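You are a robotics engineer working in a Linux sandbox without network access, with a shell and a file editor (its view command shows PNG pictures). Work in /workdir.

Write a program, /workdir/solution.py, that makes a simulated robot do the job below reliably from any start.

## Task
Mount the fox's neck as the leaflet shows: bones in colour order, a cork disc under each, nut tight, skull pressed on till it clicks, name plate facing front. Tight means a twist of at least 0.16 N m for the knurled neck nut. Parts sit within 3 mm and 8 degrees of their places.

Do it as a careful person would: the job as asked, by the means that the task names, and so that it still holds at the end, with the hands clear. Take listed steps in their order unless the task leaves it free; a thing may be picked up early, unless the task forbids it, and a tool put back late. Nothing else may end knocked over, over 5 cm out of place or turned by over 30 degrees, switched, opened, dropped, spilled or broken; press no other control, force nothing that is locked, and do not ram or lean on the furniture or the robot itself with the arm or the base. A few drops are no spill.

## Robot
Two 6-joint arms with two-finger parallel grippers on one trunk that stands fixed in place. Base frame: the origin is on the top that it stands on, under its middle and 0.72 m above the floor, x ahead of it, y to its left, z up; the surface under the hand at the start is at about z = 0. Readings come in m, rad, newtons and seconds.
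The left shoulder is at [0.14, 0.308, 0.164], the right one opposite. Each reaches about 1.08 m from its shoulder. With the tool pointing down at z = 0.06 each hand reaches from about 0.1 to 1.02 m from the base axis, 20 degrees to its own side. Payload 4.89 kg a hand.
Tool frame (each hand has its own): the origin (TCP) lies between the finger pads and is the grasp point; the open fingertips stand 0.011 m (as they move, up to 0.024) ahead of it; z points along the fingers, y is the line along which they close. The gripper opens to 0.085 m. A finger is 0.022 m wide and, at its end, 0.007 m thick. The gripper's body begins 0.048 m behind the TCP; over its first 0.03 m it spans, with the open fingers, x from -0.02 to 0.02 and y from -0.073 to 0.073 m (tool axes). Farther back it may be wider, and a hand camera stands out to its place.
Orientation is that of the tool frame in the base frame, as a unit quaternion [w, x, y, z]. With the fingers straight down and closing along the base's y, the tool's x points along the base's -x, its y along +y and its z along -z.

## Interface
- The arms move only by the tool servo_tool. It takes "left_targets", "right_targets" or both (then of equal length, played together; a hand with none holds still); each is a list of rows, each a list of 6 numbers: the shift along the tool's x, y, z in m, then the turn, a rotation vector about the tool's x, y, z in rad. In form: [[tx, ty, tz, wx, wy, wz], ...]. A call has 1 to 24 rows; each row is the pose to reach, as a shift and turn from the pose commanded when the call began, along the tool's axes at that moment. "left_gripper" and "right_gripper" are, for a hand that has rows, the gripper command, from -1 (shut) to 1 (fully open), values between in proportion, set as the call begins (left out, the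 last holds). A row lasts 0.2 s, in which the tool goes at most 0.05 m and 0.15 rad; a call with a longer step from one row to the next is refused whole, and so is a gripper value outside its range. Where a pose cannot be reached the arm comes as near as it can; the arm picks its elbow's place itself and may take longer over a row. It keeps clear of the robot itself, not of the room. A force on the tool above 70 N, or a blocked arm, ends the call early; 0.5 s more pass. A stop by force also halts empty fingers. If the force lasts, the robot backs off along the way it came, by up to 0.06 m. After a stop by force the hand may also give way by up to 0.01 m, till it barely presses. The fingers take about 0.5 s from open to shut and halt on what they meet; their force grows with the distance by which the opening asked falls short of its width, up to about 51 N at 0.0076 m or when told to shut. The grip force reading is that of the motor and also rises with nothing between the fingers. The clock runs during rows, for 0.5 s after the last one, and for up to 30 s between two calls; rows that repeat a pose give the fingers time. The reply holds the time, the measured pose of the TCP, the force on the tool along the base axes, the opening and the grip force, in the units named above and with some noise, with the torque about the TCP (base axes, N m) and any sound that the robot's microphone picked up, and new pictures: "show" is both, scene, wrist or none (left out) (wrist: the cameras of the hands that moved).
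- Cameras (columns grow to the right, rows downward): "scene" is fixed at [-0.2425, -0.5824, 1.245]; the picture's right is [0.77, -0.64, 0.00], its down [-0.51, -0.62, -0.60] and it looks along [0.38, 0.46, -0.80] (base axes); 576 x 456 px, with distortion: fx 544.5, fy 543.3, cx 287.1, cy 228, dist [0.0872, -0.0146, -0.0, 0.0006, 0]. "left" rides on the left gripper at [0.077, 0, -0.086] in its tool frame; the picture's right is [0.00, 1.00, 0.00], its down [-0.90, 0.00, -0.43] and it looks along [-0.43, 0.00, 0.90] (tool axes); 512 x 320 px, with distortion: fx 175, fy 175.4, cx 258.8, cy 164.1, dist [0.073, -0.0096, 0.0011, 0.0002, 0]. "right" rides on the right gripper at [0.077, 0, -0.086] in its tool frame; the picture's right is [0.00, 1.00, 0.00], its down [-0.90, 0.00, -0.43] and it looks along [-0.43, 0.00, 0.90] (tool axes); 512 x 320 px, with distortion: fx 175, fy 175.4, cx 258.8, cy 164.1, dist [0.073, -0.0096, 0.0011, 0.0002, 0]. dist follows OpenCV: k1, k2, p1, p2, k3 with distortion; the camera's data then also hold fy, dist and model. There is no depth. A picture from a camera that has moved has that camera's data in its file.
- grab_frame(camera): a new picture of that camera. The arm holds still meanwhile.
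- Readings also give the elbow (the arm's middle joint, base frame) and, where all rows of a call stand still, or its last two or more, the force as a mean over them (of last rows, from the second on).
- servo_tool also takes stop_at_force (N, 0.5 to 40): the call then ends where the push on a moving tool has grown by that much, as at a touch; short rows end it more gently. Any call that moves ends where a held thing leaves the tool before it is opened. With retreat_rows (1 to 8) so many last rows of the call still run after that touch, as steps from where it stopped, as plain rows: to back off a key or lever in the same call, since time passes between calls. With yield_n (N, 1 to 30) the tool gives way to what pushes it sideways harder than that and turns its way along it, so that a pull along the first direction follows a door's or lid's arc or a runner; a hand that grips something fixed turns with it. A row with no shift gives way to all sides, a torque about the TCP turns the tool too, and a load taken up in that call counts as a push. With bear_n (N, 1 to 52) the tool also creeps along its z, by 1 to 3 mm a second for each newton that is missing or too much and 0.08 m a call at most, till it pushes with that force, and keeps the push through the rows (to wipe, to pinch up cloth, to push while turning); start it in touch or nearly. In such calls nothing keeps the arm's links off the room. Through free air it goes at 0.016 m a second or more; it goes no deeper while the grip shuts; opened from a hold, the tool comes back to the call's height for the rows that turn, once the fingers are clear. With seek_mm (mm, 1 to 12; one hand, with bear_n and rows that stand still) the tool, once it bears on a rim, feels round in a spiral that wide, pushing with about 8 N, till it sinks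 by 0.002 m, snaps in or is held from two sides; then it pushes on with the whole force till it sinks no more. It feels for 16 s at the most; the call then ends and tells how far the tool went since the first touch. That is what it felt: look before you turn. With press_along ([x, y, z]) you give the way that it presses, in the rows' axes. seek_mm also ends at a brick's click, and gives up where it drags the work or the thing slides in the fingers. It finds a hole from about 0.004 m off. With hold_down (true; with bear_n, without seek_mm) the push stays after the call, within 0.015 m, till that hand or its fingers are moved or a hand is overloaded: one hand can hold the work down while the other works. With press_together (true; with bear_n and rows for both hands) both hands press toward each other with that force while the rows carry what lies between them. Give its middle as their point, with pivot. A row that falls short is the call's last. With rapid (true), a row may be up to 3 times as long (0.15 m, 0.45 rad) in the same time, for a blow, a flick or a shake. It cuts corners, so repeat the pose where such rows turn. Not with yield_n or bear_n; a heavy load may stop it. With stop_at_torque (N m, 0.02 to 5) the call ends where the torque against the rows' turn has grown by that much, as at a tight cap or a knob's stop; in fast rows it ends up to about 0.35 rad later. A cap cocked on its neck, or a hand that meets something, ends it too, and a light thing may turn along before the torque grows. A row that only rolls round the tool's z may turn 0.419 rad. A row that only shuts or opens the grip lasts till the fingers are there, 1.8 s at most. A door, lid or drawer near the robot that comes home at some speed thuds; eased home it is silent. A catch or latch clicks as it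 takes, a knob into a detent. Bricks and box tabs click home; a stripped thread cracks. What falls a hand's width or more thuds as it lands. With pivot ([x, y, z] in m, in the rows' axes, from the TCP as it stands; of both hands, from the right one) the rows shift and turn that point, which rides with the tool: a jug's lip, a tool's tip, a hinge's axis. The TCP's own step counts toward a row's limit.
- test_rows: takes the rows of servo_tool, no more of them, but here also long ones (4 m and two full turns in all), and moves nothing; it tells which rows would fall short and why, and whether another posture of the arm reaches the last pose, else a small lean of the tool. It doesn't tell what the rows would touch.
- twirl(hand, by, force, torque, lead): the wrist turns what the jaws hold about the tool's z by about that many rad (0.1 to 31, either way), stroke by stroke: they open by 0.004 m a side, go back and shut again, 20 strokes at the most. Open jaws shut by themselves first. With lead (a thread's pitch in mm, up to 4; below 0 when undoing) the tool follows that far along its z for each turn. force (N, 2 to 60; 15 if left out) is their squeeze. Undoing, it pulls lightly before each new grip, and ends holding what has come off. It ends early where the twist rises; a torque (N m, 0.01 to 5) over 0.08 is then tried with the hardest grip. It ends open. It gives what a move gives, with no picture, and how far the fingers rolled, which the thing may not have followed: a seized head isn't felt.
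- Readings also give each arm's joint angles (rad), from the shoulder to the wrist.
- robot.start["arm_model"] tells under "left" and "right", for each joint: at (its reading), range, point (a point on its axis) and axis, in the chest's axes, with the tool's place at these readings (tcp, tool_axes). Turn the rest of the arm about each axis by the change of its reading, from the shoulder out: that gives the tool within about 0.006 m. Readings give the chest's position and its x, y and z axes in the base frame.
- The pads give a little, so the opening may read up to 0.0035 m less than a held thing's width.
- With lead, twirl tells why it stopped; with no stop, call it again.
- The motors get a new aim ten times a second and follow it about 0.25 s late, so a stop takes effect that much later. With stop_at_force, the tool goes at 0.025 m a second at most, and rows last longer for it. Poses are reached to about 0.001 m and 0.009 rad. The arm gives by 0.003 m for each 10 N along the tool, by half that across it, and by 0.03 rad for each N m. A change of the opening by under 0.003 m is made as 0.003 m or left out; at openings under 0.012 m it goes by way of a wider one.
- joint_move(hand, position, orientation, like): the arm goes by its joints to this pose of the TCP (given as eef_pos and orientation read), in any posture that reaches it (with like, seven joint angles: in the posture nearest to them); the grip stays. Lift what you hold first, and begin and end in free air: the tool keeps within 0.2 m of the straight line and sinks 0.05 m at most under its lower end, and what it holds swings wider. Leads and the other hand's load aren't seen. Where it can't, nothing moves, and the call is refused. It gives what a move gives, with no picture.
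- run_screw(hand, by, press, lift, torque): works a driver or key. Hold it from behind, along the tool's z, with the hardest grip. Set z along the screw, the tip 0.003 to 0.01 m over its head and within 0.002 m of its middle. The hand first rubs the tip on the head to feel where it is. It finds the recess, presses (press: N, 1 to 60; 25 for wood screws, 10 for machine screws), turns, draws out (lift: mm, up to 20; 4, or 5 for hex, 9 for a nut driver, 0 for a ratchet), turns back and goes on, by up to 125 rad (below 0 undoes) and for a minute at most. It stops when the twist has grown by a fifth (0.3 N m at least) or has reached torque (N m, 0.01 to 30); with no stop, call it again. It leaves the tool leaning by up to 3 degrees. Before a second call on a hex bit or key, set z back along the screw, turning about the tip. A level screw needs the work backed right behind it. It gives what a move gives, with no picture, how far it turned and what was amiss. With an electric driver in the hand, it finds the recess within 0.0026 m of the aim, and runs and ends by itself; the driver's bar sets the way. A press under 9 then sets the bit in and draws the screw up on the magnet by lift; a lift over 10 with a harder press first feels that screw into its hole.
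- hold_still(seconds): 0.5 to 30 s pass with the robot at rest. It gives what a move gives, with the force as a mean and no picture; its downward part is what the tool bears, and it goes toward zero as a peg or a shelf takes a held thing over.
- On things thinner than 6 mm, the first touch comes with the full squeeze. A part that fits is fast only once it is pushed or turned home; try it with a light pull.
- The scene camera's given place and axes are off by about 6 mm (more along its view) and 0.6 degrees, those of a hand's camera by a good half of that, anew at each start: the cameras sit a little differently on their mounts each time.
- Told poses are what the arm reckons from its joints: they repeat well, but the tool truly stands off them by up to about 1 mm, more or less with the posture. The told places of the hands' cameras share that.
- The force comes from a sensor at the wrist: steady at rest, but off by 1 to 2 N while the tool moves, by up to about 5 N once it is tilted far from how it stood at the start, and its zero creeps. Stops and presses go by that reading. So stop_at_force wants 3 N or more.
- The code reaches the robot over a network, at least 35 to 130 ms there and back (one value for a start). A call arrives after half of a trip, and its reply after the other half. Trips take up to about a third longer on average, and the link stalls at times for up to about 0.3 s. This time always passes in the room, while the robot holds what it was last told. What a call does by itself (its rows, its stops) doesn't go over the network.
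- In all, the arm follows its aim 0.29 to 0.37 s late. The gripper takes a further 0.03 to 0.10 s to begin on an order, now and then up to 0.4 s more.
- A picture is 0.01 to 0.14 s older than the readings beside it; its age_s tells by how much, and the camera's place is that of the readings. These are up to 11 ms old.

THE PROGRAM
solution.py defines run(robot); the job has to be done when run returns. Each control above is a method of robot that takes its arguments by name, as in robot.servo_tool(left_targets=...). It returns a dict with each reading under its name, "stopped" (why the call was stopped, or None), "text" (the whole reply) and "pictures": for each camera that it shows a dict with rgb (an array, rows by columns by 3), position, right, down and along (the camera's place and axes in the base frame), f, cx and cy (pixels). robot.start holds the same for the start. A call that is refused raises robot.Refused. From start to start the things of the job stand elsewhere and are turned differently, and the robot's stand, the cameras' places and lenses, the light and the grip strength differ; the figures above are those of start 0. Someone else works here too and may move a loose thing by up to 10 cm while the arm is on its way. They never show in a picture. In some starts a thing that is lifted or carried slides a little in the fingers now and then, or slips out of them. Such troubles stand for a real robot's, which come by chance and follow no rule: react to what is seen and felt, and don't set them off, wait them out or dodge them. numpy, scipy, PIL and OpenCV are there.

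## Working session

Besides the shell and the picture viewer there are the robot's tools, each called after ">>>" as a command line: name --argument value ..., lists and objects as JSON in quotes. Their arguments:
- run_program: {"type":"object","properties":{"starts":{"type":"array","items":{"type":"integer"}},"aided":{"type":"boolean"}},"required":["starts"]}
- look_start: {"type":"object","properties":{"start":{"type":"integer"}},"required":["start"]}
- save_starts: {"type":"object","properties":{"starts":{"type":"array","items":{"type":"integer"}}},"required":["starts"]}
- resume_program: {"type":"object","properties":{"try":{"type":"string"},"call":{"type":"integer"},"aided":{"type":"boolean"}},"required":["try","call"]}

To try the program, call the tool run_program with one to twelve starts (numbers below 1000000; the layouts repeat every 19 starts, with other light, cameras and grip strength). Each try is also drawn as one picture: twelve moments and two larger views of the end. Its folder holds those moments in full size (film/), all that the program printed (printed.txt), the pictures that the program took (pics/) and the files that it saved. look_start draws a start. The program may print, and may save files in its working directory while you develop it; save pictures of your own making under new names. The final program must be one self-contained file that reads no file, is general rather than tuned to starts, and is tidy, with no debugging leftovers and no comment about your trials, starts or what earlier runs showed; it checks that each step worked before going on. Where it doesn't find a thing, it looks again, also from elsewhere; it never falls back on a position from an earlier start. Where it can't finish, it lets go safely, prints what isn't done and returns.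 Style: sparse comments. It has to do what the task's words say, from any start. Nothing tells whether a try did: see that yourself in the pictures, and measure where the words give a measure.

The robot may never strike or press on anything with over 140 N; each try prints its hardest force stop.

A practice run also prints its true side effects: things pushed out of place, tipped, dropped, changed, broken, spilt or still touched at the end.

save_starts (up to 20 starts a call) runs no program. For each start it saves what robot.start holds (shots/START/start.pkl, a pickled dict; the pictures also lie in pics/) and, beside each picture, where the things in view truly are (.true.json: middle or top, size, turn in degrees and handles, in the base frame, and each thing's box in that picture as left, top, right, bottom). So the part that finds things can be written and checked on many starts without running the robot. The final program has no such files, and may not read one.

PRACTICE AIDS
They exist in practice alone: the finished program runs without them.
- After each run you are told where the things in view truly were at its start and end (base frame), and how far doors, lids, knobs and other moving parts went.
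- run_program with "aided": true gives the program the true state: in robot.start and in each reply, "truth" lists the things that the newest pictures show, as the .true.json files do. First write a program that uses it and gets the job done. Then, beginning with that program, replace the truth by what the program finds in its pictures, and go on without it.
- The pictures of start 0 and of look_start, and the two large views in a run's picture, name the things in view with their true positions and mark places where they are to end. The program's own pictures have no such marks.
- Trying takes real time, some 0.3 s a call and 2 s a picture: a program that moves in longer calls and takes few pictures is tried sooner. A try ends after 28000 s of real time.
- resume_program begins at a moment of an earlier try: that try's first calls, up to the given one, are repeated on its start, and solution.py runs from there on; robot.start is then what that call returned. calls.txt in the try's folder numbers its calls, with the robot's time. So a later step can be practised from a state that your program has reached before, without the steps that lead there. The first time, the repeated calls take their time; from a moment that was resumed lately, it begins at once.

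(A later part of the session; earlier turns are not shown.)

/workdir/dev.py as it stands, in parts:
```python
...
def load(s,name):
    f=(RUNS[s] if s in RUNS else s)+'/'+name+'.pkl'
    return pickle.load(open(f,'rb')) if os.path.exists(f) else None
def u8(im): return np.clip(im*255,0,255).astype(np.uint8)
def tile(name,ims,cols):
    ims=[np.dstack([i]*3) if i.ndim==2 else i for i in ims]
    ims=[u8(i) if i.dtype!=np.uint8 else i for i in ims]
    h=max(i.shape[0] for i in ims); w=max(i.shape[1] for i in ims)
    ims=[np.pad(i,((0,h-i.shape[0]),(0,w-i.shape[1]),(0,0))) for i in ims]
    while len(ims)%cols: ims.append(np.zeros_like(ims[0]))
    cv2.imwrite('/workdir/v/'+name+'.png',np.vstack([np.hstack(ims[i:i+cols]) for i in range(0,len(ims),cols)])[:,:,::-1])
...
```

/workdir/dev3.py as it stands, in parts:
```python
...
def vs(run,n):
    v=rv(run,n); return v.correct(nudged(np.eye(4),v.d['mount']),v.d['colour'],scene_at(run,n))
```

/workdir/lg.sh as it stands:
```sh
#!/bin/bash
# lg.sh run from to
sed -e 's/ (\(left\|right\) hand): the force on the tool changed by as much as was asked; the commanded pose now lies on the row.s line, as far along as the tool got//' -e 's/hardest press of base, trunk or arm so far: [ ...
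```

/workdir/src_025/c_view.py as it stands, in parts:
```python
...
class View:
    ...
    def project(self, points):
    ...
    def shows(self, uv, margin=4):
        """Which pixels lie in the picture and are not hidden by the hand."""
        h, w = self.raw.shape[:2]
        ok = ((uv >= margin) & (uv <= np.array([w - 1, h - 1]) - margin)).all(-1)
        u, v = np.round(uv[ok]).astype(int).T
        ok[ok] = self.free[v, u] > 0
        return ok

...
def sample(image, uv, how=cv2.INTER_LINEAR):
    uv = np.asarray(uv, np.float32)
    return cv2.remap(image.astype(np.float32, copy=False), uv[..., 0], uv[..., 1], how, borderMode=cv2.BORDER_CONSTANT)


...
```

>>> run_program --starts '[31,32,33,34,35,36,37,38,39,40,41,42]'

```text
start 31: the program ran to its end; ended at 1237 s after 524 calls; force stops 0; side effects: none; picture: runs/025_start31/film.png
truly, at the start (base frame, m): slate plinth middle [0.29, 0.11, 0.126], turned -90.0 degrees; wooden collar middle [0.413, 0.412, 0.018], turned -28.0 degrees; cork disc middle [0.22, 0.275, 0.02], turned -90.0 degrees; purple neck bone middle [0.367, -0.401, 0.018], turned -90.0 degrees; cork disc middle [0.22, 0.335, 0.02], turned -90.0 degrees; blue neck bone middle [0.291, -0.308, 0.018], turned -90.0 degrees; cork disc middle [0.22, 0.395, 0.02], turned -90.0 degrees; teal neck bone middle [0.443, -0.305, 0.018], turned -90.0 degrees; cork disc middle [0.28, 0.275, 0.02], turned -90.0 degrees; green neck bone middle [0.215, -0.303, 0.018], turned -90.0 degrees; cork disc middle [0.28, 0.335, 0.02], turned -90.0 degrees; yellow neck bone middle [0.367, -0.302, 0.018], turned -90.0 degrees; cork disc middle [0.28, 0.395, 0.02], turned -90.0 degrees; orange neck bone middle [0.215, -0.389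, 0.018], turned -90.0 degrees; cork disc middle [0.34, 0.275, 0.02], turned -90.0 degrees; red neck bone middle [0.215, -0.206, 0.018], turned -90.0 degrees
truly, at the end (base frame, m): slate plinth middle [0.29, 0.109, 0.126], turned -90.0 degrees; wooden collar middle [0.3, 0.08, 0.042], turned -43.0 degrees; purple neck bone middle [0.3, 0.057, 0.063], turned -90.0 degrees; blue neck bone middle [0.3, 0.061, 0.084], turned -89.0 degrees; teal neck bone middle [0.301, 0.064, 0.105], turned -89.0 degrees; green neck bone middle [0.301, 0.066, 0.126], turned -89.0 degrees; yellow neck bone middle [0.301, 0.067, 0.147], turned -90.0 degrees; orange neck bone middle [0.301, 0.068, 0.167], turned -89.0 degrees; cork disc middle [0.3, 0.08, 0.074], turned -42.0 degrees; red neck bone middle [0.3, 0.064, 0.188], turned -90.0 degrees; pink neck bone middle [0.3, 0.072, 0.209], turned -90.0 degrees; fox name plate middle [0.246, 0.11, 0.039], turned -90.0 degrees; vixen skull middle [0.3, 0.127, 0.255], turned -90.0 degrees; blue duster middle [0.594, -0.447, 0.02], its own corners [[0.572, -0.443, 0.001], [0.545, -0.52, 0.005], [0.686, -0.473, 0.001], [0.594, -0.355, 0.005]], 26% lying open
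Done.

start 32: the program ran to its end; ended at 1347 s after 581 calls; force stops 0; side effects: none; picture: runs/025_start32/film.png
truly, at the start (base frame, m): slate plinth middle [0.29, 0.11, 0.126], turned -90.0 degrees; wooden collar middle [0.333, 0.4, 0.018], turned -108.0 degrees; cork disc middle [0.22, 0.275, 0.02], turned -90.0 degrees; purple neck bone middle [0.367, -0.401, 0.018], turned -90.0 degrees; blue neck bone middle [0.291, -0.308, 0.018], turned -90.0 degrees; teal neck bone middle [0.443, -0.305, 0.018], turned -90.0 degrees; cork disc middle [0.28, 0.275, 0.02], turned -90.0 degrees; green neck bone middle [0.215, -0.303, 0.018], turned -90.0 degrees; cork disc middle [0.28, 0.335, 0.02], turned -90.0 degrees; yellow neck bone middle [0.373, -0.312, 0.018], turned -10.0 degrees; orange neck bone middle [0.215, -0.389, 0.018], turned -90.0 degrees; cork disc middle [0.34, 0.275, 0.02], turned -90.0 degrees; red neck bone middle [0.215, -0.206, 0.018], turned -90.0 degrees; cork disc middle [0.34, 0.335, 0.02], turned -90.0 degrees; pink neck bone middle [0.291, -0.386, 0.018], turned -90.0 degrees; fox name plate middle [0.192, 0.11, 0.029], turned -90.0 degrees
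truly, at the end (base frame, m): slate plinth middle [0.29, 0.11, 0.126], turned -90.0 degrees; wooden collar middle [0.301, 0.08, 0.042], turned -86.0 degrees; purple neck bone middle [0.301, 0.057, 0.063], turned -90.0 degrees; blue neck bone middle [0.301, 0.061, 0.084], turned -90.0 degrees; teal neck bone middle [0.301, 0.064, 0.105], turned -89.0 degrees; green neck bone middle [0.3, 0.067, 0.126], turned -90.0 degrees; yellow neck bone middle [0.3, 0.067, 0.147], turned -90.0 degrees; orange neck bone middle [0.301, 0.069, 0.167], turned -90.0 degrees; red neck bone middle [0.3, 0.064, 0.188], turned -90.0 degrees; pink neck bone middle [0.301, 0.072, 0.209], turned -90.0 degrees; fox name plate middle [0.247, 0.11, 0.039], turned -90.0 degrees; knurled neck nut middle [0.3, 0.08, 0.226], turned -83.0 degrees; vixen skull middle [0.3, 0.127, 0.255], turned -90.0 degrees; blue duster middle [0.594, -0.447, 0.02], its own corners [[0.572, -0.443, 0.001], [0.545, -0.52, 0.005], [0.686, -0.473, 0.001], [0.594, -0.355, 0.005]], 26% lying open
yellow bone: the yellow bone did not sit in the fingers as it should
Done.

start 33: the program ran to its end; ended at 1220 s after 527 calls; force stops 0; side effects: none; picture: runs/025_start33/film.png
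truly, at the start (base frame, m): slate plinth middle [0.29, 0.11, 0.126], turned -90.0 degrees; wooden collar middle [0.366, 0.418, 0.018], turned 175.0 degrees; cork disc middle [0.22, 0.275, 0.02], turned -90.0 degrees; purple neck bone middle [0.367, -0.401, 0.018], turned -90.0 degrees; cork disc middle [0.22, 0.335, 0.02], turned -90.0 degrees; blue neck bone middle [0.291, -0.308, 0.018], turned -90.0 degrees; cork disc middle [0.22, 0.395, 0.02], turned -90.0 degrees; teal neck bone middle [0.468, -0.294, 0.018], turned 53.0 degrees; cork disc middle [0.28, 0.275, 0.02], turned -90.0 degrees; green neck bone middle [0.215, -0.303, 0.018], turned -90.0 degrees; cork disc middle [0.28, 0.335, 0.02], turned -90.0 degrees; yellow neck bone middle [0.363, -0.298, 0.018], turned 107.0 degrees; cork disc middle [0.28, 0.395, 0.02], turned -90.0 degrees; orange neck bone middle [0.215, -0.389, 0.018], turned -90.0 degrees; cork disc middle [0.34, 0.275, 0.02], turned -90.0 degrees; red neck bone middle [0.215, -0.206, 0.018], turned -90.0 degrees
truly, at the end (base frame, m): slate plinth middle [0.29, 0.11, 0.126], turned -90.0 degrees; wooden collar middle [0.301, 0.08, 0.042], turned -160.0 degrees; purple neck bone middle [0.3, 0.057, 0.063], turned -90.0 degrees; blue neck bone middle [0.301, 0.061, 0.084], turned -90.0 degrees; teal neck bone middle [0.3, 0.065, 0.105], turned -90.0 degrees; green neck bone middle [0.3, 0.067, 0.126], turned -90.0 degrees; yellow neck bone middle [0.3, 0.067, 0.147], turned -89.0 degrees; orange neck bone middle [0.3, 0.069, 0.167], turned -90.0 degrees; red neck bone middle [0.3, 0.064, 0.188], turned -90.0 degrees; pink neck bone middle [0.3, 0.072, 0.209], turned -91.0 degrees; fox name plate middle [0.246, 0.11, 0.039],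 turned -90.0 degrees; knurled neck nut middle [0.3, 0.08, 0.226], turned -81.0 degrees; vixen skull middle [0.3, 0.127, 0.255], turned -90.0 degrees; blue duster middle [0.594, -0.447, 0.02], its own corners [[0.572, -0.443, 0.001], [0.545, -0.52, 0.005], [0.686, -0.473, 0.001], [0.594, -0.355, 0.005]], 26% lying open
Done.

start 34: the program ran to its end; ended at 1330 s after 565 calls; force stops 0; side effects: none; picture: runs/025_start34/film.png
truly, at the start (base frame, m): slate plinth middle [0.29, 0.11, 0.126], turned -90.0 degrees; wooden collar middle [0.424, 0.323, 0.018], turned -112.0 degrees; cork disc middle [0.22, 0.275, 0.02], turned -90.0 degrees; purple neck bone middle [0.367, -0.401, 0.018], turned -90.0 degrees; cork disc middle [0.22, 0.335, 0.02], turned -90.0 degrees; blue neck bone middle [0.291, -0.308, 0.018], turned -90.0 degrees; cork disc middle [0.22, 0.395, 0.02], turned -90.0 degrees; teal neck bone middle [0.443, -0.305, 0.018], turned -90.0 degrees; cork disc middle [0.28, 0.275, 0.02], turned -90.0 degrees; green neck bone middle [0.215, -0.303, 0.018], turned -90.0 degrees; cork disc middle [0.28, 0.335, 0.02], turned -90.0 degrees; yellow neck bone middle [0.37, -0.29, 0.018], turned 165.0 degrees; cork disc middle [0.28, 0.395, 0.02], turned -90.0 degrees; orange neck bone middle [0.215, -0.389, 0.018], turned -90.0 degrees; cork disc middle [0.34, 0.275, 0.02], turned -90.0 degrees; red neck bone middle [0.21, -0.182, 0.018], turned -179.0 degrees
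truly, at the end (base frame, m): slate plinth middle [0.29, 0.11, 0.126], turned -90.0 degrees; wooden collar middle [0.3, 0.08, 0.042], turned -122.0 degrees; purple neck bone middle [0.301, 0.057, 0.063], turned -90.0 degrees; blue neck bone middle [0.301, 0.061, 0.084], turned -90.0 degrees; teal neck bone middle [0.301, 0.064, 0.105], turned -90.0 degrees; green neck bone middle [0.301, 0.066, 0.126], turned -90.0 degrees; yellow neck bone middle [0.3, 0.067, 0.147], turned -90.0 degrees; orange neck bone middle [0.301, 0.068, 0.167], turned -90.0 degrees; red neck bone middle [0.301, 0.064, 0.188], turned -90.0 degrees; pink neck bone middle [0.3, 0.072, 0.209], turned -89.0 degrees; fox name plate middle [0.247, 0.11, 0.039], turned -90.0 degrees; knurled neck nut middle [0.3, 0.08, 0.226], turned 43.0 degrees; vixen skull middle [0.3, 0.127, 0.255], turned -89.0 degrees; blue duster middle [0.594, -0.447, 0.02], its own corners [[0.572, -0.443, 0.001], [0.545, -0.52, 0.005], [0.686, -0.473, 0.001], [0.594, -0.355, 0.005]], 26% lying open
skull: it slipped out of the fingers
Done.

start 35: the program ran to its end; ended at 1154 s after 502 calls; force stops 0; side effects: none; picture: runs/025_start35/film.png
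truly, at the start (base frame, m): slate plinth middle [0.29, 0.11, 0.126], turned -90.0 degrees; wooden collar middle [0.412, 0.407, 0.018], turned -119.0 degrees; cork disc middle [0.22, 0.275, 0.02], turned -90.0 degrees; purple neck bone middle [0.367, -0.401, 0.018], turned -90.0 degrees; cork disc middle [0.22, 0.335, 0.02], turned -90.0 degrees; blue neck bone middle [0.291, -0.308, 0.018], turned -90.0 degrees; cork disc middle [0.22, 0.395, 0.02], turned -90.0 degrees; teal neck bone middle [0.443, -0.305, 0.018], turned -90.0 degrees; cork disc middle [0.28, 0.275, 0.02], turned -90.0 degrees; green neck bone middle [0.215, -0.303, 0.018], turned -90.0 degrees; cork disc middle [0.28, 0.335, 0.02], turned -90.0 degrees; yellow neck bone middle [0.367, -0.302, 0.018], turned -90.0 degrees; cork disc middle [0.28, 0.395, 0.02], turned -90.0 degrees; orange neck bone middle [0.215, -0.389, 0.018], turned -90.0 degrees; cork disc middle [0.34, 0.275, 0.02], turned -90.0 degrees; red neck bone middle [0.215, -0.206, 0.018], turned -90.0 degrees
truly, at the end (base frame, m): slate plinth middle [0.29, 0.11, 0.126], turned -90.0 degrees; wooden collar middle [0.301, 0.08, 0.042], turned -123.0 degrees; purple neck bone middle [0.301, 0.057, 0.063], turned -90.0 degrees; blue neck bone middle [0.301, 0.062, 0.084], turned -90.0 degrees; teal neck bone middle [0.301, 0.064, 0.105], turned -90.0 degrees; green neck bone middle [0.3, 0.067, 0.126], turned -90.0 degrees; yellow neck bone middle [0.301, 0.068, 0.147], turned -89.0 degrees; orange neck bone middle [0.301, 0.069, 0.167], turned -90.0 degrees; red neck bone middle [0.3, 0.064, 0.188], turned -89.0 degrees; pink neck bone middle [0.3, 0.072, 0.209], turned -90.0 degrees; fox name plate middle [0.246, 0.11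, 0.039], turned -90.0 degrees; knurled neck nut middle [0.3, 0.08, 0.226], turned -82.0 degrees; vixen skull middle [0.299, 0.127, 0.255], turned -88.0 degrees; blue duster middle [0.594, -0.447, 0.02], its own corners [[0.572, -0.443, 0.001], [0.545, -0.52, 0.005], [0.686, -0.473, 0.001], [0.594, -0.355, 0.005]], 26% lying open
Done.

start 36: the program ran to its end; ended at 1190 s after 505 calls; force stops 0; side effects: none; picture: runs/025_start36/film.png
truly, at the start (base frame, m): slate plinth middle [0.29, 0.11, 0.126], turned -90.0 degrees; wooden collar middle [0.406, 0.292, 0.018], turned -78.0 degrees; cork disc middle [0.22, 0.275, 0.02], turned -90.0 degrees; purple neck bone middle [0.367, -0.401, 0.018], turned -90.0 degrees; cork disc middle [0.22, 0.335, 0.02], turned -90.0 degrees; blue neck bone middle [0.291, -0.308, 0.018], turned -90.0 degrees; cork disc middle [0.22, 0.395, 0.02], turned -90.0 degrees; teal neck bone middle [0.443, -0.305, 0.018], turned -90.0 degrees; cork disc middle [0.28, 0.275, 0.02], turned -90.0 degrees; green neck bone middle [0.215, -0.303, 0.018], turned -90.0 degrees; cork disc middle [0.28, 0.335, 0.02], turned -90.0 degrees; yellow neck bone middle [0.356, -0.313, 0.018], turned -57.0 degrees; cork disc middle [0.28, 0.395, 0.02], turned -90.0 degrees; orange neck bone middle [0.215, -0.389, 0.018], turned -90.0 degrees; cork disc middle [0.34, 0.275, 0.02], turned -90.0 degrees; cork disc middle [0.34, 0.335, 0.02], turned -90.0 degrees
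truly, at the end (base frame, m): slate plinth middle [0.29, 0.11, 0.126], turned -90.0 degrees; wooden collar middle [0.301, 0.08, 0.042], turned -70.0 degrees; purple neck bone middle [0.3, 0.057, 0.063], turned -91.0 degrees; blue neck bone middle [0.301, 0.061, 0.084], turned -90.0 degrees; teal neck bone middle [0.3, 0.064, 0.105], turned -89.0 degrees; green neck bone middle [0.301, 0.066, 0.126], turned -89.0 degrees; yellow neck bone middle [0.3, 0.068, 0.147], turned -90.0 degrees; orange neck bone middle [0.301, 0.068, 0.167], turned -90.0 degrees; red neck bone middle [0.301, 0.064, 0.188], turned -90.0 degrees; pink neck bone middle [0.301, 0.072, 0.209], turned -90.0 degrees; fox name plate middle [0.247, 0.109, 0.039], turned -90.0 degrees; knurled neck nut middle [0.3, 0.08, 0.226], turned 111.0 degrees; vixen skull middle [0.3, 0.127, 0.255], turned -90.0 degrees; blue duster middle [0.594, -0.447, 0.02], its own corners [[0.572, -0.443, 0.001], [0.545, -0.52, 0.005], [0.686, -0.473, 0.001], [0.594, -0.355, 0.005]], 26% lying open
Done.

start 37: the program ran to its end; ended at 1153 s after 502 calls; force stops 0; side effects: none; picture: runs/025_start37/film.png
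truly, at the start (base frame, m): slate plinth middle [0.29, 0.11, 0.126], turned -90.0 degrees; wooden collar middle [0.406, 0.305, 0.018], turned -145.0 degrees; cork disc middle [0.22, 0.275, 0.02], turned -90.0 degrees; purple neck bone middle [0.367, -0.401, 0.018], turned -90.0 degrees; cork disc middle [0.22, 0.335, 0.02], turned -90.0 degrees; blue neck bone middle [0.291, -0.308, 0.018], turned -90.0 degrees; cork disc middle [0.22, 0.395, 0.02], turned -90.0 degrees; teal neck bone middle [0.443, -0.305, 0.018], turned -90.0 degrees; cork disc middle [0.28, 0.275, 0.02], turned -90.0 degrees; green neck bone middle [0.215, -0.303, 0.018], turned -90.0 degrees; cork disc middle [0.28, 0.335, 0.02], turned -90.0 degrees; yellow neck bone middle [0.367, -0.302, 0.018], turned -90.0 degrees; cork disc middle [0.28, 0.395, 0.02], turned -90.0 degrees; orange neck bone middle [0.215, -0.389, 0.018], turned -90.0 degrees; cork disc middle [0.34, 0.275, 0.02], turned -90.0 degrees; red neck bone middle [0.222, -0.18, 0.018], turned -164.0 degrees
truly, at the end (base frame, m): slate plinth middle [0.29, 0.109, 0.126], turned -90.0 degrees; wooden collar middle [0.3, 0.08, 0.042], turned -157.0 degrees; cork disc middle [0.301, 0.079, 0.199], turned -42.0 degrees; purple neck bone middle [0.3, 0.057, 0.063], turned -90.0 degrees; cork disc middle [0.301, 0.079, 0.178], turned -42.0 degrees; blue neck bone middle [0.301, 0.061, 0.084], turned -90.0 degrees; cork disc middle [0.3, 0.08, 0.157], turned -42.0 degrees; teal neck bone middle [0.3, 0.064, 0.105], turned -90.0 degrees; cork disc middle [0.301, 0.08, 0.136], turned -40.0 degrees; green neck bone middle [0.301, 0.066, 0.126], turned -89.0 degrees; cork disc middle [0.301, 0.079, 0.115], turned -39.0 degrees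; yellow neck bone middle [0.3, 0.067, 0.147], turned -90.0 degrees; cork disc middle [0.301, 0.079, 0.095], turned -45.0 degrees; orange neck bone middle [0.3, 0.068, 0.167], turned -90.0 degrees; cork disc middle [0.3, 0.08, 0.074], turned -19.0 degrees; red neck bone middle [0.3, 0.064, 0.188], turned -90.0 degrees
Done.

start 38: the program ran to its end; ended at 1223 s after 519 calls; force stops 0; side effects: none; picture: runs/025_start38/film.png
truly, at the start (base frame, m): slate plinth middle [0.29, 0.11, 0.126], turned -90.0 degrees; wooden collar middle [0.363, 0.394, 0.018], turned -58.0 degrees; purple neck bone middle [0.367, -0.401, 0.018], turned -90.0 degrees; cork disc middle [0.22, 0.335, 0.02], turned -90.0 degrees; blue neck bone middle [0.291, -0.308, 0.018], turned -90.0 degrees; cork disc middle [0.22, 0.395, 0.02], turned -90.0 degrees; teal neck bone middle [0.443, -0.305, 0.018], turned -90.0 degrees; cork disc middle [0.28, 0.275, 0.02], turned -90.0 degrees; green neck bone middle [0.215, -0.303, 0.018], turned -90.0 degrees; cork disc middle [0.28, 0.335, 0.02], turned -90.0 degrees; yellow neck bone middle [0.367, -0.302, 0.018], turned -90.0 degrees; cork disc middle [0.28, 0.395, 0.02], turned -90.0 degrees; orange neck bone middle [0.215, -0.389, 0.018], turned -90.0 degrees; cork disc middle [0.34, 0.275, 0.02], turned -90.0 degrees; red neck bone middle [0.215, -0.206, 0.018], turned -90.0 degrees; cork disc middle [0.34, 0.335, 0.02], turned -90.0 degrees
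truly, at the end (base frame, m): slate plinth middle [0.29, 0.11, 0.126], turned -90.0 degrees; wooden collar middle [0.301, 0.079, 0.042], turned -36.0 degrees; purple neck bone middle [0.3, 0.057, 0.063], turned -91.0 degrees; blue neck bone middle [0.301, 0.061, 0.084], turned -90.0 degrees; teal neck bone middle [0.301, 0.064, 0.105], turned -91.0 degrees; green neck bone middle [0.301, 0.066, 0.126], turned -90.0 degrees; yellow neck bone middle [0.3, 0.067, 0.147], turned -90.0 degrees; orange neck bone middle [0.301, 0.068, 0.167], turned -90.0 degrees; red neck bone middle [0.3, 0.064, 0.188], turned -91.0 degrees; pink neck bone middle [0.301, 0.072, 0.209], turned -90.0 degrees; fox name plate middle [0.246, 0.11, 0.039], turned -90.0 degrees; vixen skull middle [0.301, 0.127, 0.255], turned -91.0 degrees; blue duster middle [0.594, -0.447, 0.02], its own corners [[0.572, -0.443, 0.001], [0.545, -0.52, 0.005], [0.686, -0.473, 0.001], [0.594, -0.355, 0.005]], 26% lying open
Done.

start 39: the program ran to its end; ended at 1209 s after 505 calls; force stops 0; side effects: none; picture: runs/025_start39/film.png
truly, at the start (base frame, m): slate plinth middle [0.29, 0.11, 0.126], turned -90.0 degrees; wooden collar middle [0.454, 0.299, 0.018], turned -108.0 degrees; cork disc middle [0.22, 0.275, 0.02], turned -90.0 degrees; purple neck bone middle [0.367, -0.401, 0.018], turned -90.0 degrees; cork disc middle [0.22, 0.335, 0.02], turned -90.0 degrees; blue neck bone middle [0.291, -0.308, 0.018], turned -90.0 degrees; cork disc middle [0.22, 0.395, 0.02], turned -90.0 degrees; teal neck bone middle [0.443, -0.305, 0.018], turned -90.0 degrees; cork disc middle [0.28, 0.275, 0.02], turned -90.0 degrees; green neck bone middle [0.215, -0.303, 0.018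], turned -90.0 degrees; cork disc middle [0.28, 0.335, 0.02], turned -90.0 degrees; yellow neck bone middle [0.367, -0.302, 0.018], turned -90.0 degrees; cork disc middle [0.28, 0.395, 0.02], turned -90.0 degrees; orange neck bone middle [0.215, -0.389, 0.018], turned -90.0 degrees; cork disc middle [0.34, 0.275, 0.02], turned -90.0 degrees; red neck bone middle [0.215, -0.206, 0.018], turned -90.0 degrees
truly, at the end (base frame, m): slate plinth middle [0.29, 0.11, 0.126], turned -90.0 degrees; wooden collar middle [0.301, 0.08, 0.042], turned -123.0 degrees; cork disc middle [0.3, 0.08, 0.199], turned -41.0 degrees; purple neck bone middle [0.3, 0.057, 0.063], turned -90.0 degrees; cork disc middle [0.3, 0.079, 0.178], turned -41.0 degrees; blue neck bone middle [0.301, 0.061, 0.084], turned -90.0 degrees; cork disc middle [0.3, 0.079, 0.157], turned 36.0 degrees; teal neck bone middle [0.301, 0.065, 0.105], turned -90.0 degrees; cork disc middle [0.301, 0.079, 0.136], turned -54.0 degrees; green neck bone middle [0.3, 0.067, 0.126], turned -90.0 degrees; yellow neck bone middle [0.301, 0.068, 0.147], turned -89.0 degrees; cork disc middle [0.299, 0.079, 0.095], turned -54.0 degrees; orange neck bone middle [0.3, 0.068, 0.167], turned -90.0 degrees; cork disc middle [0.3, 0.08, 0.074], turned -108.0 degrees; red neck bone middle [0.3, 0.064, 0.188], turned -90.0 degrees; pink neck bone middle [0.3, 0.072, 0.209], turned -90.0 degrees
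Done.

start 40: the program ran to its end; ended at 1240 s after 537 calls; force stops 0; side effects: none; picture: runs/025_start40/film.png
truly, at the start (base frame, m): slate plinth middle [0.29, 0.11, 0.126], turned -90.0 degrees; wooden collar middle [0.433, 0.396, 0.018], turned -109.0 degrees; cork disc middle [0.22, 0.275, 0.02], turned -90.0 degrees; purple neck bone middle [0.358, -0.38, 0.018], turned -102.0 degrees; cork disc middle [0.22, 0.335, 0.02], turned -90.0 degrees; blue neck bone middle [0.291, -0.308, 0.018], turned -90.0 degrees; cork disc middle [0.22, 0.395, 0.02], turned -90.0 degrees; teal neck bone middle [0.443, -0.305, 0.018], turned -90.0 degrees; cork disc middle [0.28, 0.275, 0.02], turned -90.0 degrees; green neck bone middle [0.215, -0.303, 0.018], turned -90.0 degrees; cork disc middle [0.28, 0.335, 0.02], turned -90.0 degrees; yellow neck bone middle [0.367, -0.302, 0.018], turned -90.0 degrees; cork disc middle [0.28, 0.395, 0.02], turned -90.0 degrees; orange neck bone middle [0.215, -0.389, 0.018], turned -90.0 degrees; cork disc middle [0.34, 0.275, 0.02], turned -90.0 degrees; red neck bone middle [0.215, -0.206, 0.018], turned -90.0 degrees
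truly, at the end (base frame, m): slate plinth middle [0.29, 0.11, 0.126], turned -90.0 degrees; wooden collar middle [0.3, 0.08, 0.042], turned -121.0 degrees; purple neck bone middle [0.3, 0.057, 0.063], turned -90.0 degrees; blue neck bone middle [0.3, 0.061, 0.084], turned -90.0 degrees; teal neck bone middle [0.3, 0.065, 0.105], turned -90.0 degrees; green neck bone middle [0.3, 0.067, 0.126], turned -90.0 degrees; yellow neck bone middle [0.301, 0.068, 0.147], turned -90.0 degrees; orange neck bone middle [0.3, 0.069, 0.167], turned -90.0 degrees; red neck bone middle [0.3, 0.065, 0.188], turned -90.0 degrees; pink neck bone middle [0.3, 0.073, 0.209], turned -90.0 degrees; fox name plate middle [0.246, 0.11, 0.039], turned -90.0 degrees; knurled neck nut middle [0.3, 0.08, 0.226], turned 174.0 degrees; vixen skull middle [0.3, 0.127, 0.255], turned -89.0 degrees; blue duster middle [0.594, -0.447, 0.02], its own corners [[0.572, -0.443, 0.001], [0.545, -0.52, 0.005], [0.686, -0.473, 0.001], [0.594, -0.355, 0.005]], 26% lying open
Done.

start 41: the program ran to its end; ended at 1114 s after 479 calls; force stops 0; side effects: none; picture: runs/025_start41/film.png
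truly, at the start (base frame, m): slate plinth middle [0.29, 0.11, 0.126], turned -90.0 degrees; wooden collar middle [0.399, 0.375, 0.018], turned 4.0 degrees; cork disc middle [0.22, 0.275, 0.02], turned -90.0 degrees; purple neck bone middle [0.367, -0.401, 0.018], turned -90.0 degrees; cork disc middle [0.22, 0.335, 0.02], turned -90.0 degrees; blue neck bone middle [0.291, -0.308, 0.018], turned -90.0 degrees; cork disc middle [0.22, 0.395, 0.02], turned -90.0 degrees; teal neck bone middle [0.443, -0.305, 0.018], turned -90.0 degrees; cork disc middle [0.28, 0.275, 0.02], turned -90.0 degrees; green neck bone middle [0.215, -0.303, 0.018], turned -90.0 degrees; cork disc middle [0.28, 0.335, 0.02], turned -90.0 degrees; yellow neck bone middle [0.38, -0.296, 0.018], turned 76.0 degrees; cork disc middle [0.28, 0.395, 0.02], turned -90.0 degrees; orange neck bone middle [0.215, -0.389, 0.018], turned -90.0 degrees; cork disc middle [0.34, 0.275, 0.02], turned -90.0 degrees; red neck bone middle [0.215, -0.206, 0.018], turned -90.0 degrees
truly, at the end (base frame, m): slate plinth middle [0.29, 0.11, 0.126], turned -90.0 degrees; wooden collar middle [0.3, 0.079, 0.042], turned -15.0 degrees; cork disc middle [0.3, 0.079, 0.199], turned 72.0 degrees; purple neck bone middle [0.301, 0.057, 0.063], turned -90.0 degrees; cork disc middle [0.3, 0.079, 0.178], turned -41.0 degrees; blue neck bone middle [0.301, 0.061, 0.084], turned -90.0 degrees; cork disc middle [0.3, 0.079, 0.157], turned -40.0 degrees; teal neck bone middle [0.3, 0.064, 0.105], turned -90.0 degrees; cork disc middle [0.3, 0.079, 0.136], turned -56.0 degrees; green neck bone middle [0.301, 0.066, 0.126], turned -89.0 degrees; cork disc middle [0.301, 0.079, 0.115], turned -38.0 degrees; yellow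 neck bone middle [0.301, 0.067, 0.147], turned -90.0 degrees; cork disc middle [0.3, 0.079, 0.095], turned 36.0 degrees; orange neck bone middle [0.3, 0.068, 0.167], turned -91.0 degrees; cork disc middle [0.3, 0.08, 0.074], turned -64.0 degrees; red neck bone middle [0.3, 0.064, 0.188], turned -90.0 degrees
Done.

start 42: the program ran to its end; ended at 1368 s after 584 calls; force stops 0; side effects: none; picture: runs/025_start42/film.png
truly, at the start (base frame, m): slate plinth middle [0.29, 0.11, 0.126], turned -90.0 degrees; wooden collar middle [0.366, 0.412, 0.018], turned -31.0 degrees; cork disc middle [0.22, 0.275, 0.02], turned -90.0 degrees; purple neck bone middle [0.395, -0.391, 0.018], turned 12.0 degrees; cork disc middle [0.22, 0.335, 0.02], turned -90.0 degrees; blue neck bone middle [0.291, -0.308, 0.018], turned -90.0 degrees; cork disc middle [0.22, 0.395, 0.02], turned -90.0 degrees; teal neck bone middle [0.443, -0.305, 0.018], turned -90.0 degrees; cork disc middle [0.28, 0.275, 0.02], turned -90.0 degrees; green neck bone middle [0.215, -0.303, 0.018], turned -90.0 degrees; cork disc middle [0.28, 0.335, 0.02], turned -90.0 degrees; yellow neck bone middle [0.365, -0.279, 0.018], turned 14.0 degrees; cork disc middle [0.28, 0.395, 0.02], turned -90.0 degrees; orange neck bone middle [0.215, -0.389, 0.018], turned -90.0 degrees; cork disc middle [0.34, 0.275, 0.02], turned -90.0 degrees; red neck bone middle [0.215, -0.206, 0.018], turned -90.0 degrees
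truly, at the end (base frame, m): slate plinth middle [0.29, 0.11, 0.126], turned -90.0 degrees; wooden collar middle [0.3, 0.08, 0.042], turned -14.0 degrees; purple neck bone middle [0.301, 0.057, 0.063], turned -90.0 degrees; blue neck bone middle [0.3, 0.062, 0.084], turned -90.0 degrees; teal neck bone middle [0.3, 0.065, 0.105], turned -89.0 degrees; green neck bone middle [0.3, 0.067, 0.126], turned -90.0 degrees; yellow neck bone middle [0.3, 0.067, 0.147], turned -89.0 degrees; orange neck bone middle [0.3, 0.069, 0.167], turned -90.0 degrees; red neck bone middle [0.3, 0.064, 0.188], turned -89.0 degrees; pink neck bone middle [0.3, 0.072, 0.209], turned -91.0 degrees; fox name plate middle [0.246, 0.11, 0.039], turned -90.0 degrees; vixen skull middle [0.3, 0.127, 0.255], turned -90.0 degrees; blue duster middle [0.594, -0.447, 0.02], its own corners [[0.572, -0.443, 0.001], [0.545, -0.52, 0.005], [0.686, -0.473, 0.001], [0.594, -0.355, 0.005]], 26% lying open; fox neck leaflet middle [0.6, 0.263, 0.133], turned -89.0 degrees
nut: it slipped out of the fingers
Done.
```

```bash
cd /workdir && cat > chk.sh <<'E'
#!/bin/bash
for r in runs/$1_start*; do f=$r/log.txt
echo "${r##*start}: snap $(grep -c 'heard.*snap' $f) thud $(grep -c 'heard.*thud' $f) crack $(grep -c 'crack' $f) short $(grep -c SHORT $f) ready $(grep -c 'lay ready' $f) | $(grep '^twist' $f | cut -d' ' -f2- | tr '\n' '>') $(grep '^touch' $f | cut -d' ' -f2 | tr '\n' ' ')| click $(grep 'heard.*snap' $f | sed -e 's/.*\([PT]\) \[.*F \[\([^]]*\)\].*/\1 \2/' | awk '{print $1,$NF}') | $(grep TROUBLE $f | cut -c9-50 | uniq | head -4 | tr '\n' ';')"
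done
E
chmod +x chk.sh; ./chk.sh 025; python3 - <<'E'
import json,glob
for n in range(19):
    for f in glob.glob(f'shots/{n}/pics/*.true.json')+glob.glob(f'shots/{n}/*.true.json'):
        d=json.load(open(f)); d=d if isinstance(d,list) else d.get('things',d)
        for t in d:
            if isinstance(t,dict) and 'leaflet' in t.get('name',''): print(n,t.get('middle') or t.get('centre'),end='; ')
E
grep -h '^cork' runs/025_start*/log.txt | sort | head -5 | tr '\n' ';'; grep -h '^sight' runs/025_start*/log.txt | awk '{print $NF,$2}' | sort | head -8 | tr '\n' ';'; grep -h '^in hand' runs/025_start*/log.txt | awk '{print $NF,$3}' | sort | head -8 | tr '\n' ';'
```

```text
31: snap 1 thud 0 crack 0 short 0 ready 0 | 0.010 0.000>-0.060> -0.5 0.5 | click T 40.2 | 
32: snap 1 thud 0 crack 0 short 0 ready 2 | -0.020 -0.020>-0.080> -0.3 -0.3 | click T 26.5 | the yellow bone did not sit in the fingers;
33: snap 1 thud 0 crack 0 short 0 ready 1 | -0.010 -0.010>0.020> 0.1 -0.4 | click T 44.6 | 
34: snap 1 thud 1 crack 0 short 0 ready 1 | 0.020 0.010>0.040> 0.3 0.2 | click T 34.9 | it slipped out of the fingers ;
35: snap 1 thud 0 crack 0 short 0 ready 0 | 0.000 0.000>0.040> -0.9 -0.1 | click T 48.7 | 
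36: snap 1 thud 0 crack 0 short 0 ready 0 | 0.020 0.030>0.060> -0.4 0.1 | click T 30.4 | 
37: snap 1 thud 0 crack 0 short 0 ready 0 | -0.020 -0.040>-0.010> 0.0 0.1 | click T 36. | 
38: snap 1 thud 0 crack 0 short 0 ready 1 | -0.010 0.000>0.020> -0.2 -0.4 | click T 43.4 | 
39: snap 1 thud 0 crack 0 short 0 ready 0 | 0.000 0.020>0.030> 0.0 -0.2 | click T 43.9 | 
40: snap 1 thud 0 crack 0 short 0 ready 1 | -0.030 -0.010>0.020> -0.7 -0.2 | click T 43.1 | 
41: snap 1 thud 0 crack 0 short 0 ready 0 | 0.030 0.040>0.070> -0.2 | click P 21.3 | 
42: snap 1 thud 0 crack 0 short 0 ready 3 | 0.000 -0.020>0.000> -0.8 0.0 | click T 38.5 | it slipped out of the fingers ;
8 [0.595, 0.25, 0.133]; 8 [0.595, 0.25, 0.133]; 8 [0.595, 0.25, 0.133]; cork 0.33 0.00;cork 0.44 0.00;cork 0.73 0.00;cork 0.75 0.00;cork 0.84 0.00;0.29 cork;0.31 name;0.31 name;0.33 name;0.34 name;0.34 name;0.35 name;0.35 name;0.34 cork;0.37 cork;0.40 cork;0.41 cork;0.42 cork;0.44 cork;0.45 cork;0.46 cork;
```

View /workdir/runs/025_start34/film.png

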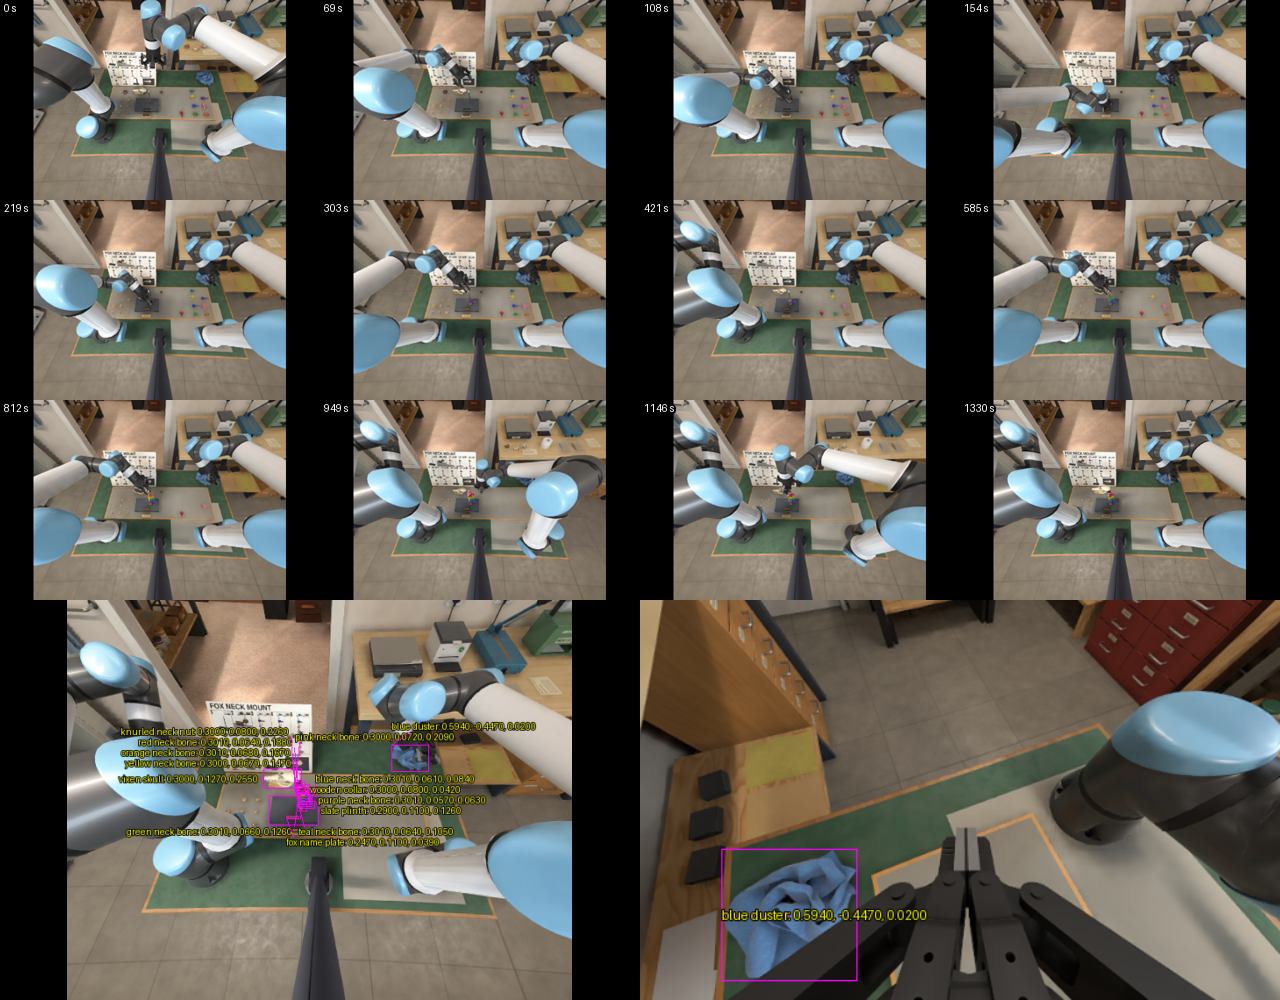

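```bash
cd /workdir && grep -h -A1 '^twist [-0-9.]* [-0-9.]*$' runs/025_start*/log.txt | grep -v twist | grep -v '^--' | sed -e 's/.*w 2/w 2/' | cut -c1-50 | tr '\n' ';'; echo; grep -h '^twirl' runs/025_start*/log.txt | grep rose | awk '{print $(NF-10)}' | tr '\n' ' '; echo; grep -h -A1 '^sight name' runs/025_start*/log.txt | grep label | tr -s ' ' | tr '\n' ';'; echo; ./lg.sh 025_start42 18 19 120 | grep -v view | head -60 | tr -s ' ' | cut -c1-110 | grep -v settle | head -50; grep -h -e 'lay ready' -e 'put down' runs/025_start42/log.txt
```

```text
w 24.8 0.19 stopped in row 4 (right hand): the tor;w 24.8 0.18 head pan, tilt: [-0.042, 1.087] stoppe;w 24.8 0.18 stopped in row 4 (right hand): the tor;w 25.5 0.18999999999999997 head pan, tilt: [0.012,;w 24.8 0.18 stopped in row 4 (right hand): the tor;w 25.5 0.16999999999999998 stopped in row 3 (right;w 24.8 0.2 stopped in row 3 (right hand): the torq;w 25.5 0.16999999999999998 stopped in row 4 (right;w 25.5 0.16 stopped in row 4 (right hand): the tor;w 25.5 0.16 stopped in row 4 (right hand): the tor;w 25.6 0.16999999999999998 stopped in row 3 (right;w 24.8 0.19999999999999998 stopped in row 5 (right;
the the the the the the the the the the the the 
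label [86.2 -7.1 47.2 60.7];label [ 31.7 -62.3 -12.5 31.6];label [94.3 -6.3 49.7 75.5];label [ 94.2 -71.7 -21.4 66.4];label [ 93.4 -49.7 32.7 54.1];label [ 94.9 -52.8 -9.1 79. ];label [ 75. -28.2 35.4 57.8];label [ 72. -40.9 21.7 77.3];label [ 94.5 -47.3 13.7 64.6];label [81.1 -6.9 50. 38.9];label [95. 19.4 49.8 57.9];label [ 95.1 -82.3 -19.1 45.2];
STEP 18 nut
1021.1 r 19 T [419.7 -18. 95.6] e [-0.3 -0.2 0.2] F [-1.1 1. 0.4] w 84.8
take nut [420.5 -17.7 9. ] [0. 0. 0.] yaw 0.00 tilt 0.00
1022.5 r 3 T [420.2 -17.9 70.3] e [-0.3 -0.2 -0.1] F [0.4 1.1 1. ] w 35.9
1024.7 r 7 T [420.1 -18.1 43.3] e [-0.3 -0.3 -0.1] F [0.2 1. 1.3] w 35.9 4
1026.4 r 5 T [420.4 -17.8 35.3] e [ 0. -0. -0.1] F [-0.2 1. 0.7] w 35.9 4
1027.9 r 3 T [420.4 -17.8 35.4] e [ 0. -0. -0.] F [0.1 0.9 0.2] w 25.9
1029.5 r 8 P [420.2 -18.3 49.8] e [ -0.3 -0.5 -19.2] F [ 0.1 1.2 -0.5] w 18.9 stopped in row 6 (right hand): t
TROUBLE it slipped out of the fingers 
STEP 18 nut
1034.1 r 17 T [431.4 -0.3 90.7] e [0.2 0.4 0.5] F [0.6 1. 0.1] w 84.8
1035.8 r 5 T [432.3 2.4 94.8] e [0.2 0.3 0.4] F [-0.1 1.7 1.2] w 84.8
1040.8 r 20 T [404.4 -12.7 218.8] e [-0.3 -0. 0.5] F [ 0.5 1.4 -0.2] w 84.8
1043.1 r 8 T [396.4 -18. 94.3] e [-0.1 0.3 -0.1] F [0. 0.3 0.4] w 84.8
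1047.5 r 17 T [425.2 -35.2 89.2] e [-0. 0.5 -0. ] F [-0.2 1.4 0.3] w 84.8
1049.2 r 5 T [432.1 -38.2 94.5] e [-0. 0.5 0.1] F [-0.7 1. -0.1] w 84.8
identify nut [(0.36, 180), (0.67, 0), (0.48, 35), (0.32, 90), (0.61, 176), (0.64, 4), (0.64, 5)]
found nut [422.2 -18.9 9. ] yaw 0 lean 0 sure 0.67
1054.5 r 17 T [423.4 -22.6 94.1] e [ 0. -0.1 0.2] F [0.7 1.3 0.1] w 84.8
1056.2 r 5 T [422.5 -18.6 95.1] e [ 0.3 0.3 -0.3] F [0.4 0.9 0. ] w 84.8
take nut [420.3 -19.2 9. ] [0. 0. 0.] yaw 0.00 tilt 0.00
1057.7 r 3 T [420.4 -19.4 70.2] e [ 0.1 -0.2 -0.2] F [-0.1 1.5 1.2] w 35.9
1059.8 r 7 T [420.4 -19.6 43.6] e [ 0.1 -0.4 0.3] F [-0.4 1.4 1.1] w 35.9 4
1061.5 r 5 T [420.6 -19.4 35.5] e [ 0.3 -0.2 0.1] F [-0.1 1.5 0.4] w 35.9 4
1063.7 r 3 T [420.6 -19.4 35.6] e [ 0.3 -0.2 0.2] F [-0.4 1.2 1.2] w 25.9
1066.0 r 8 P [419.7 -19.5 69. ] e [-0.3 -0.3 0.2] F [ 0.5 1.5 -0.8] w 25.9
1069.4 r 13 P [299.5 79.6 272.2] e [-0.2 0.1 0.1] F [0.7 0.6 0.2] w 25.9
in hand nut [ 0.1 -0.1 0. ] [0. 0. 0.] 0.62
1071.3 r 5 P [299.2 79.9 247.3] e [-0.6 0.4 0.2] F [-0.1 1.5 0. ] w 25.9
1072.4 r 2 P [300.2 79.4 247.2] e [0.3 0. 0. ] F [-0.5 1.3 0.1] w 25.9
1073.5 r 2 P [299.2 79.9 247. ] e [-0.2 0.4 -0.2] F [ 0.4 1.1 -0.2] w 25.9
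1074.7 r 2 P [300.1 79.3 246.8] e [ 0.2 0.1 -0.4] F [0.7 0.7 0.1] w 25.9
1076.6 r 22 P [300. 79.7 241.7] e [ 0.1 0.5 25.2] F [0.3 0.2 1.7] w 25.9 4 stopped in row 7
1078.3 r 19 P [300.1 79.7 241.6] e [ 0.2 0.5 25.5] F [0.7 0.7 1.7] w 25.9 10 stopped in row 5
1084.6 r 3 P [297.6 80.2 224.7] e [ -2.3 1. -16.9] F [0.6 0.9 1.9] w 25.9 8 2.0 the right tool went since the 
1085.8 r 7 P [297.6 80.2 224.7] e [0. 0. 8.6] F [0.5 0.9 2. ] w 25.9 4 stopped in row 3
seated nut [-2.1 0.7 5.6]
1087.3 r 3 T [297.8 80.1 251.3] e [0. 0. 0.] F [0.5 1.1 1.4] w 35.9
1089.0 r 5 T [297.9 79.9 311.2] e [ 0.5 -0.3 -0.1] F [ 0.1 0.7 -0.2] w 35.9
sight nut 1 [0.4 0.2 2.1] [0. 0. 0.] 0.69
1090.7 r 4 T [300. 79.6 288.9] e [ 0.3 0.1 -0.2] F [0.3 0.8 1.4] w 35.9
1093.5 r 10 T [300.2 79.9 249.5] e [0.4 0.4 0.5] F [0.4 0.8 1.2] w 35.9 4
twirl [299.4 79.8 247.6] 12.566 None
1145.7 r 3 T [299.4 79.8 247.6] e [0. 0. 0.] F [0.4 0.9 0. ] w 35.1
1146.8 r 2 T [300.1 79.3 248.8] e [ 0.4 -0.2 -0.3] F [-0.2 0.9 0.3] w 35.1
twirl [300. 79.8 248.5] 12.566 None
1199.9 r 3 T [300. 79.8 248.5] e [0. 0. 0.] F [-0.2 1.4 1. ] w 35.6
1201.0 r 2 T [300.3 79.9 248.7] e [ 0.6 0.4 -0.4] F [-0.2 0.6 0.9] w 35.6
twirl [300. 79.9 247.6] 11.956 the twist at the wrist rose to the torque asked for
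1261.7 r 3 T [300. 79.9 247.6] e [0. 0. 0.] F [0.1 0.4 0.2] w 35.6
lay ready purple bone right of 14 width 37.3
put down purple bone [ 416. -414.    9.] yaw -90 lean 0
lay ready yellow bone right of 18 width 41.3
put down yellow bone [ 356. -294.    9.] yaw -90 lean 0
lay ready orange bone left of 9 width 39.3
put down orange bone [ 294.3 -263.     9. ] yaw -150 lean 0
```

```bash
cd /workdir && cat > t17.py <<'E'
from dev3 import *
import sys
def strip(run,ns):
    ims=[]
    for n in ns:
        v=vs(run,n); y,z=np.meshgrid(np.arange(.5,0,-.002),np.arange(.1,-.01,-.002)); P=np.dstack([.5+.72*z,y,z])
        uv=v.project(P); ok=v.shows(uv.reshape(-1,2)).reshape(uv.shape[:2]); 
        if ok[:,-40:].mean()>.5 or ok[:,:40].mean()>.5:
            im=u8(sample(v.rgb,uv)*ok[...,None]); im=np.ascontiguousarray(im); im[:,[20,230]]=(255,0,255); cv2.putText(im,str(n),(100,12),0,.45,(255,0,0),1); ims.append(im)
    return ims
run=sys.argv[1]; N=len(glob.glob(f'runs/{run}/v*.pkl')); ims=strip(run,range(11,N+1)); print(N,len(ims)); tile('c',ims[::max(1,len(ims)//36)][:42],6)
E
python3 t17.py 025_start42
```

```text
95 27
```

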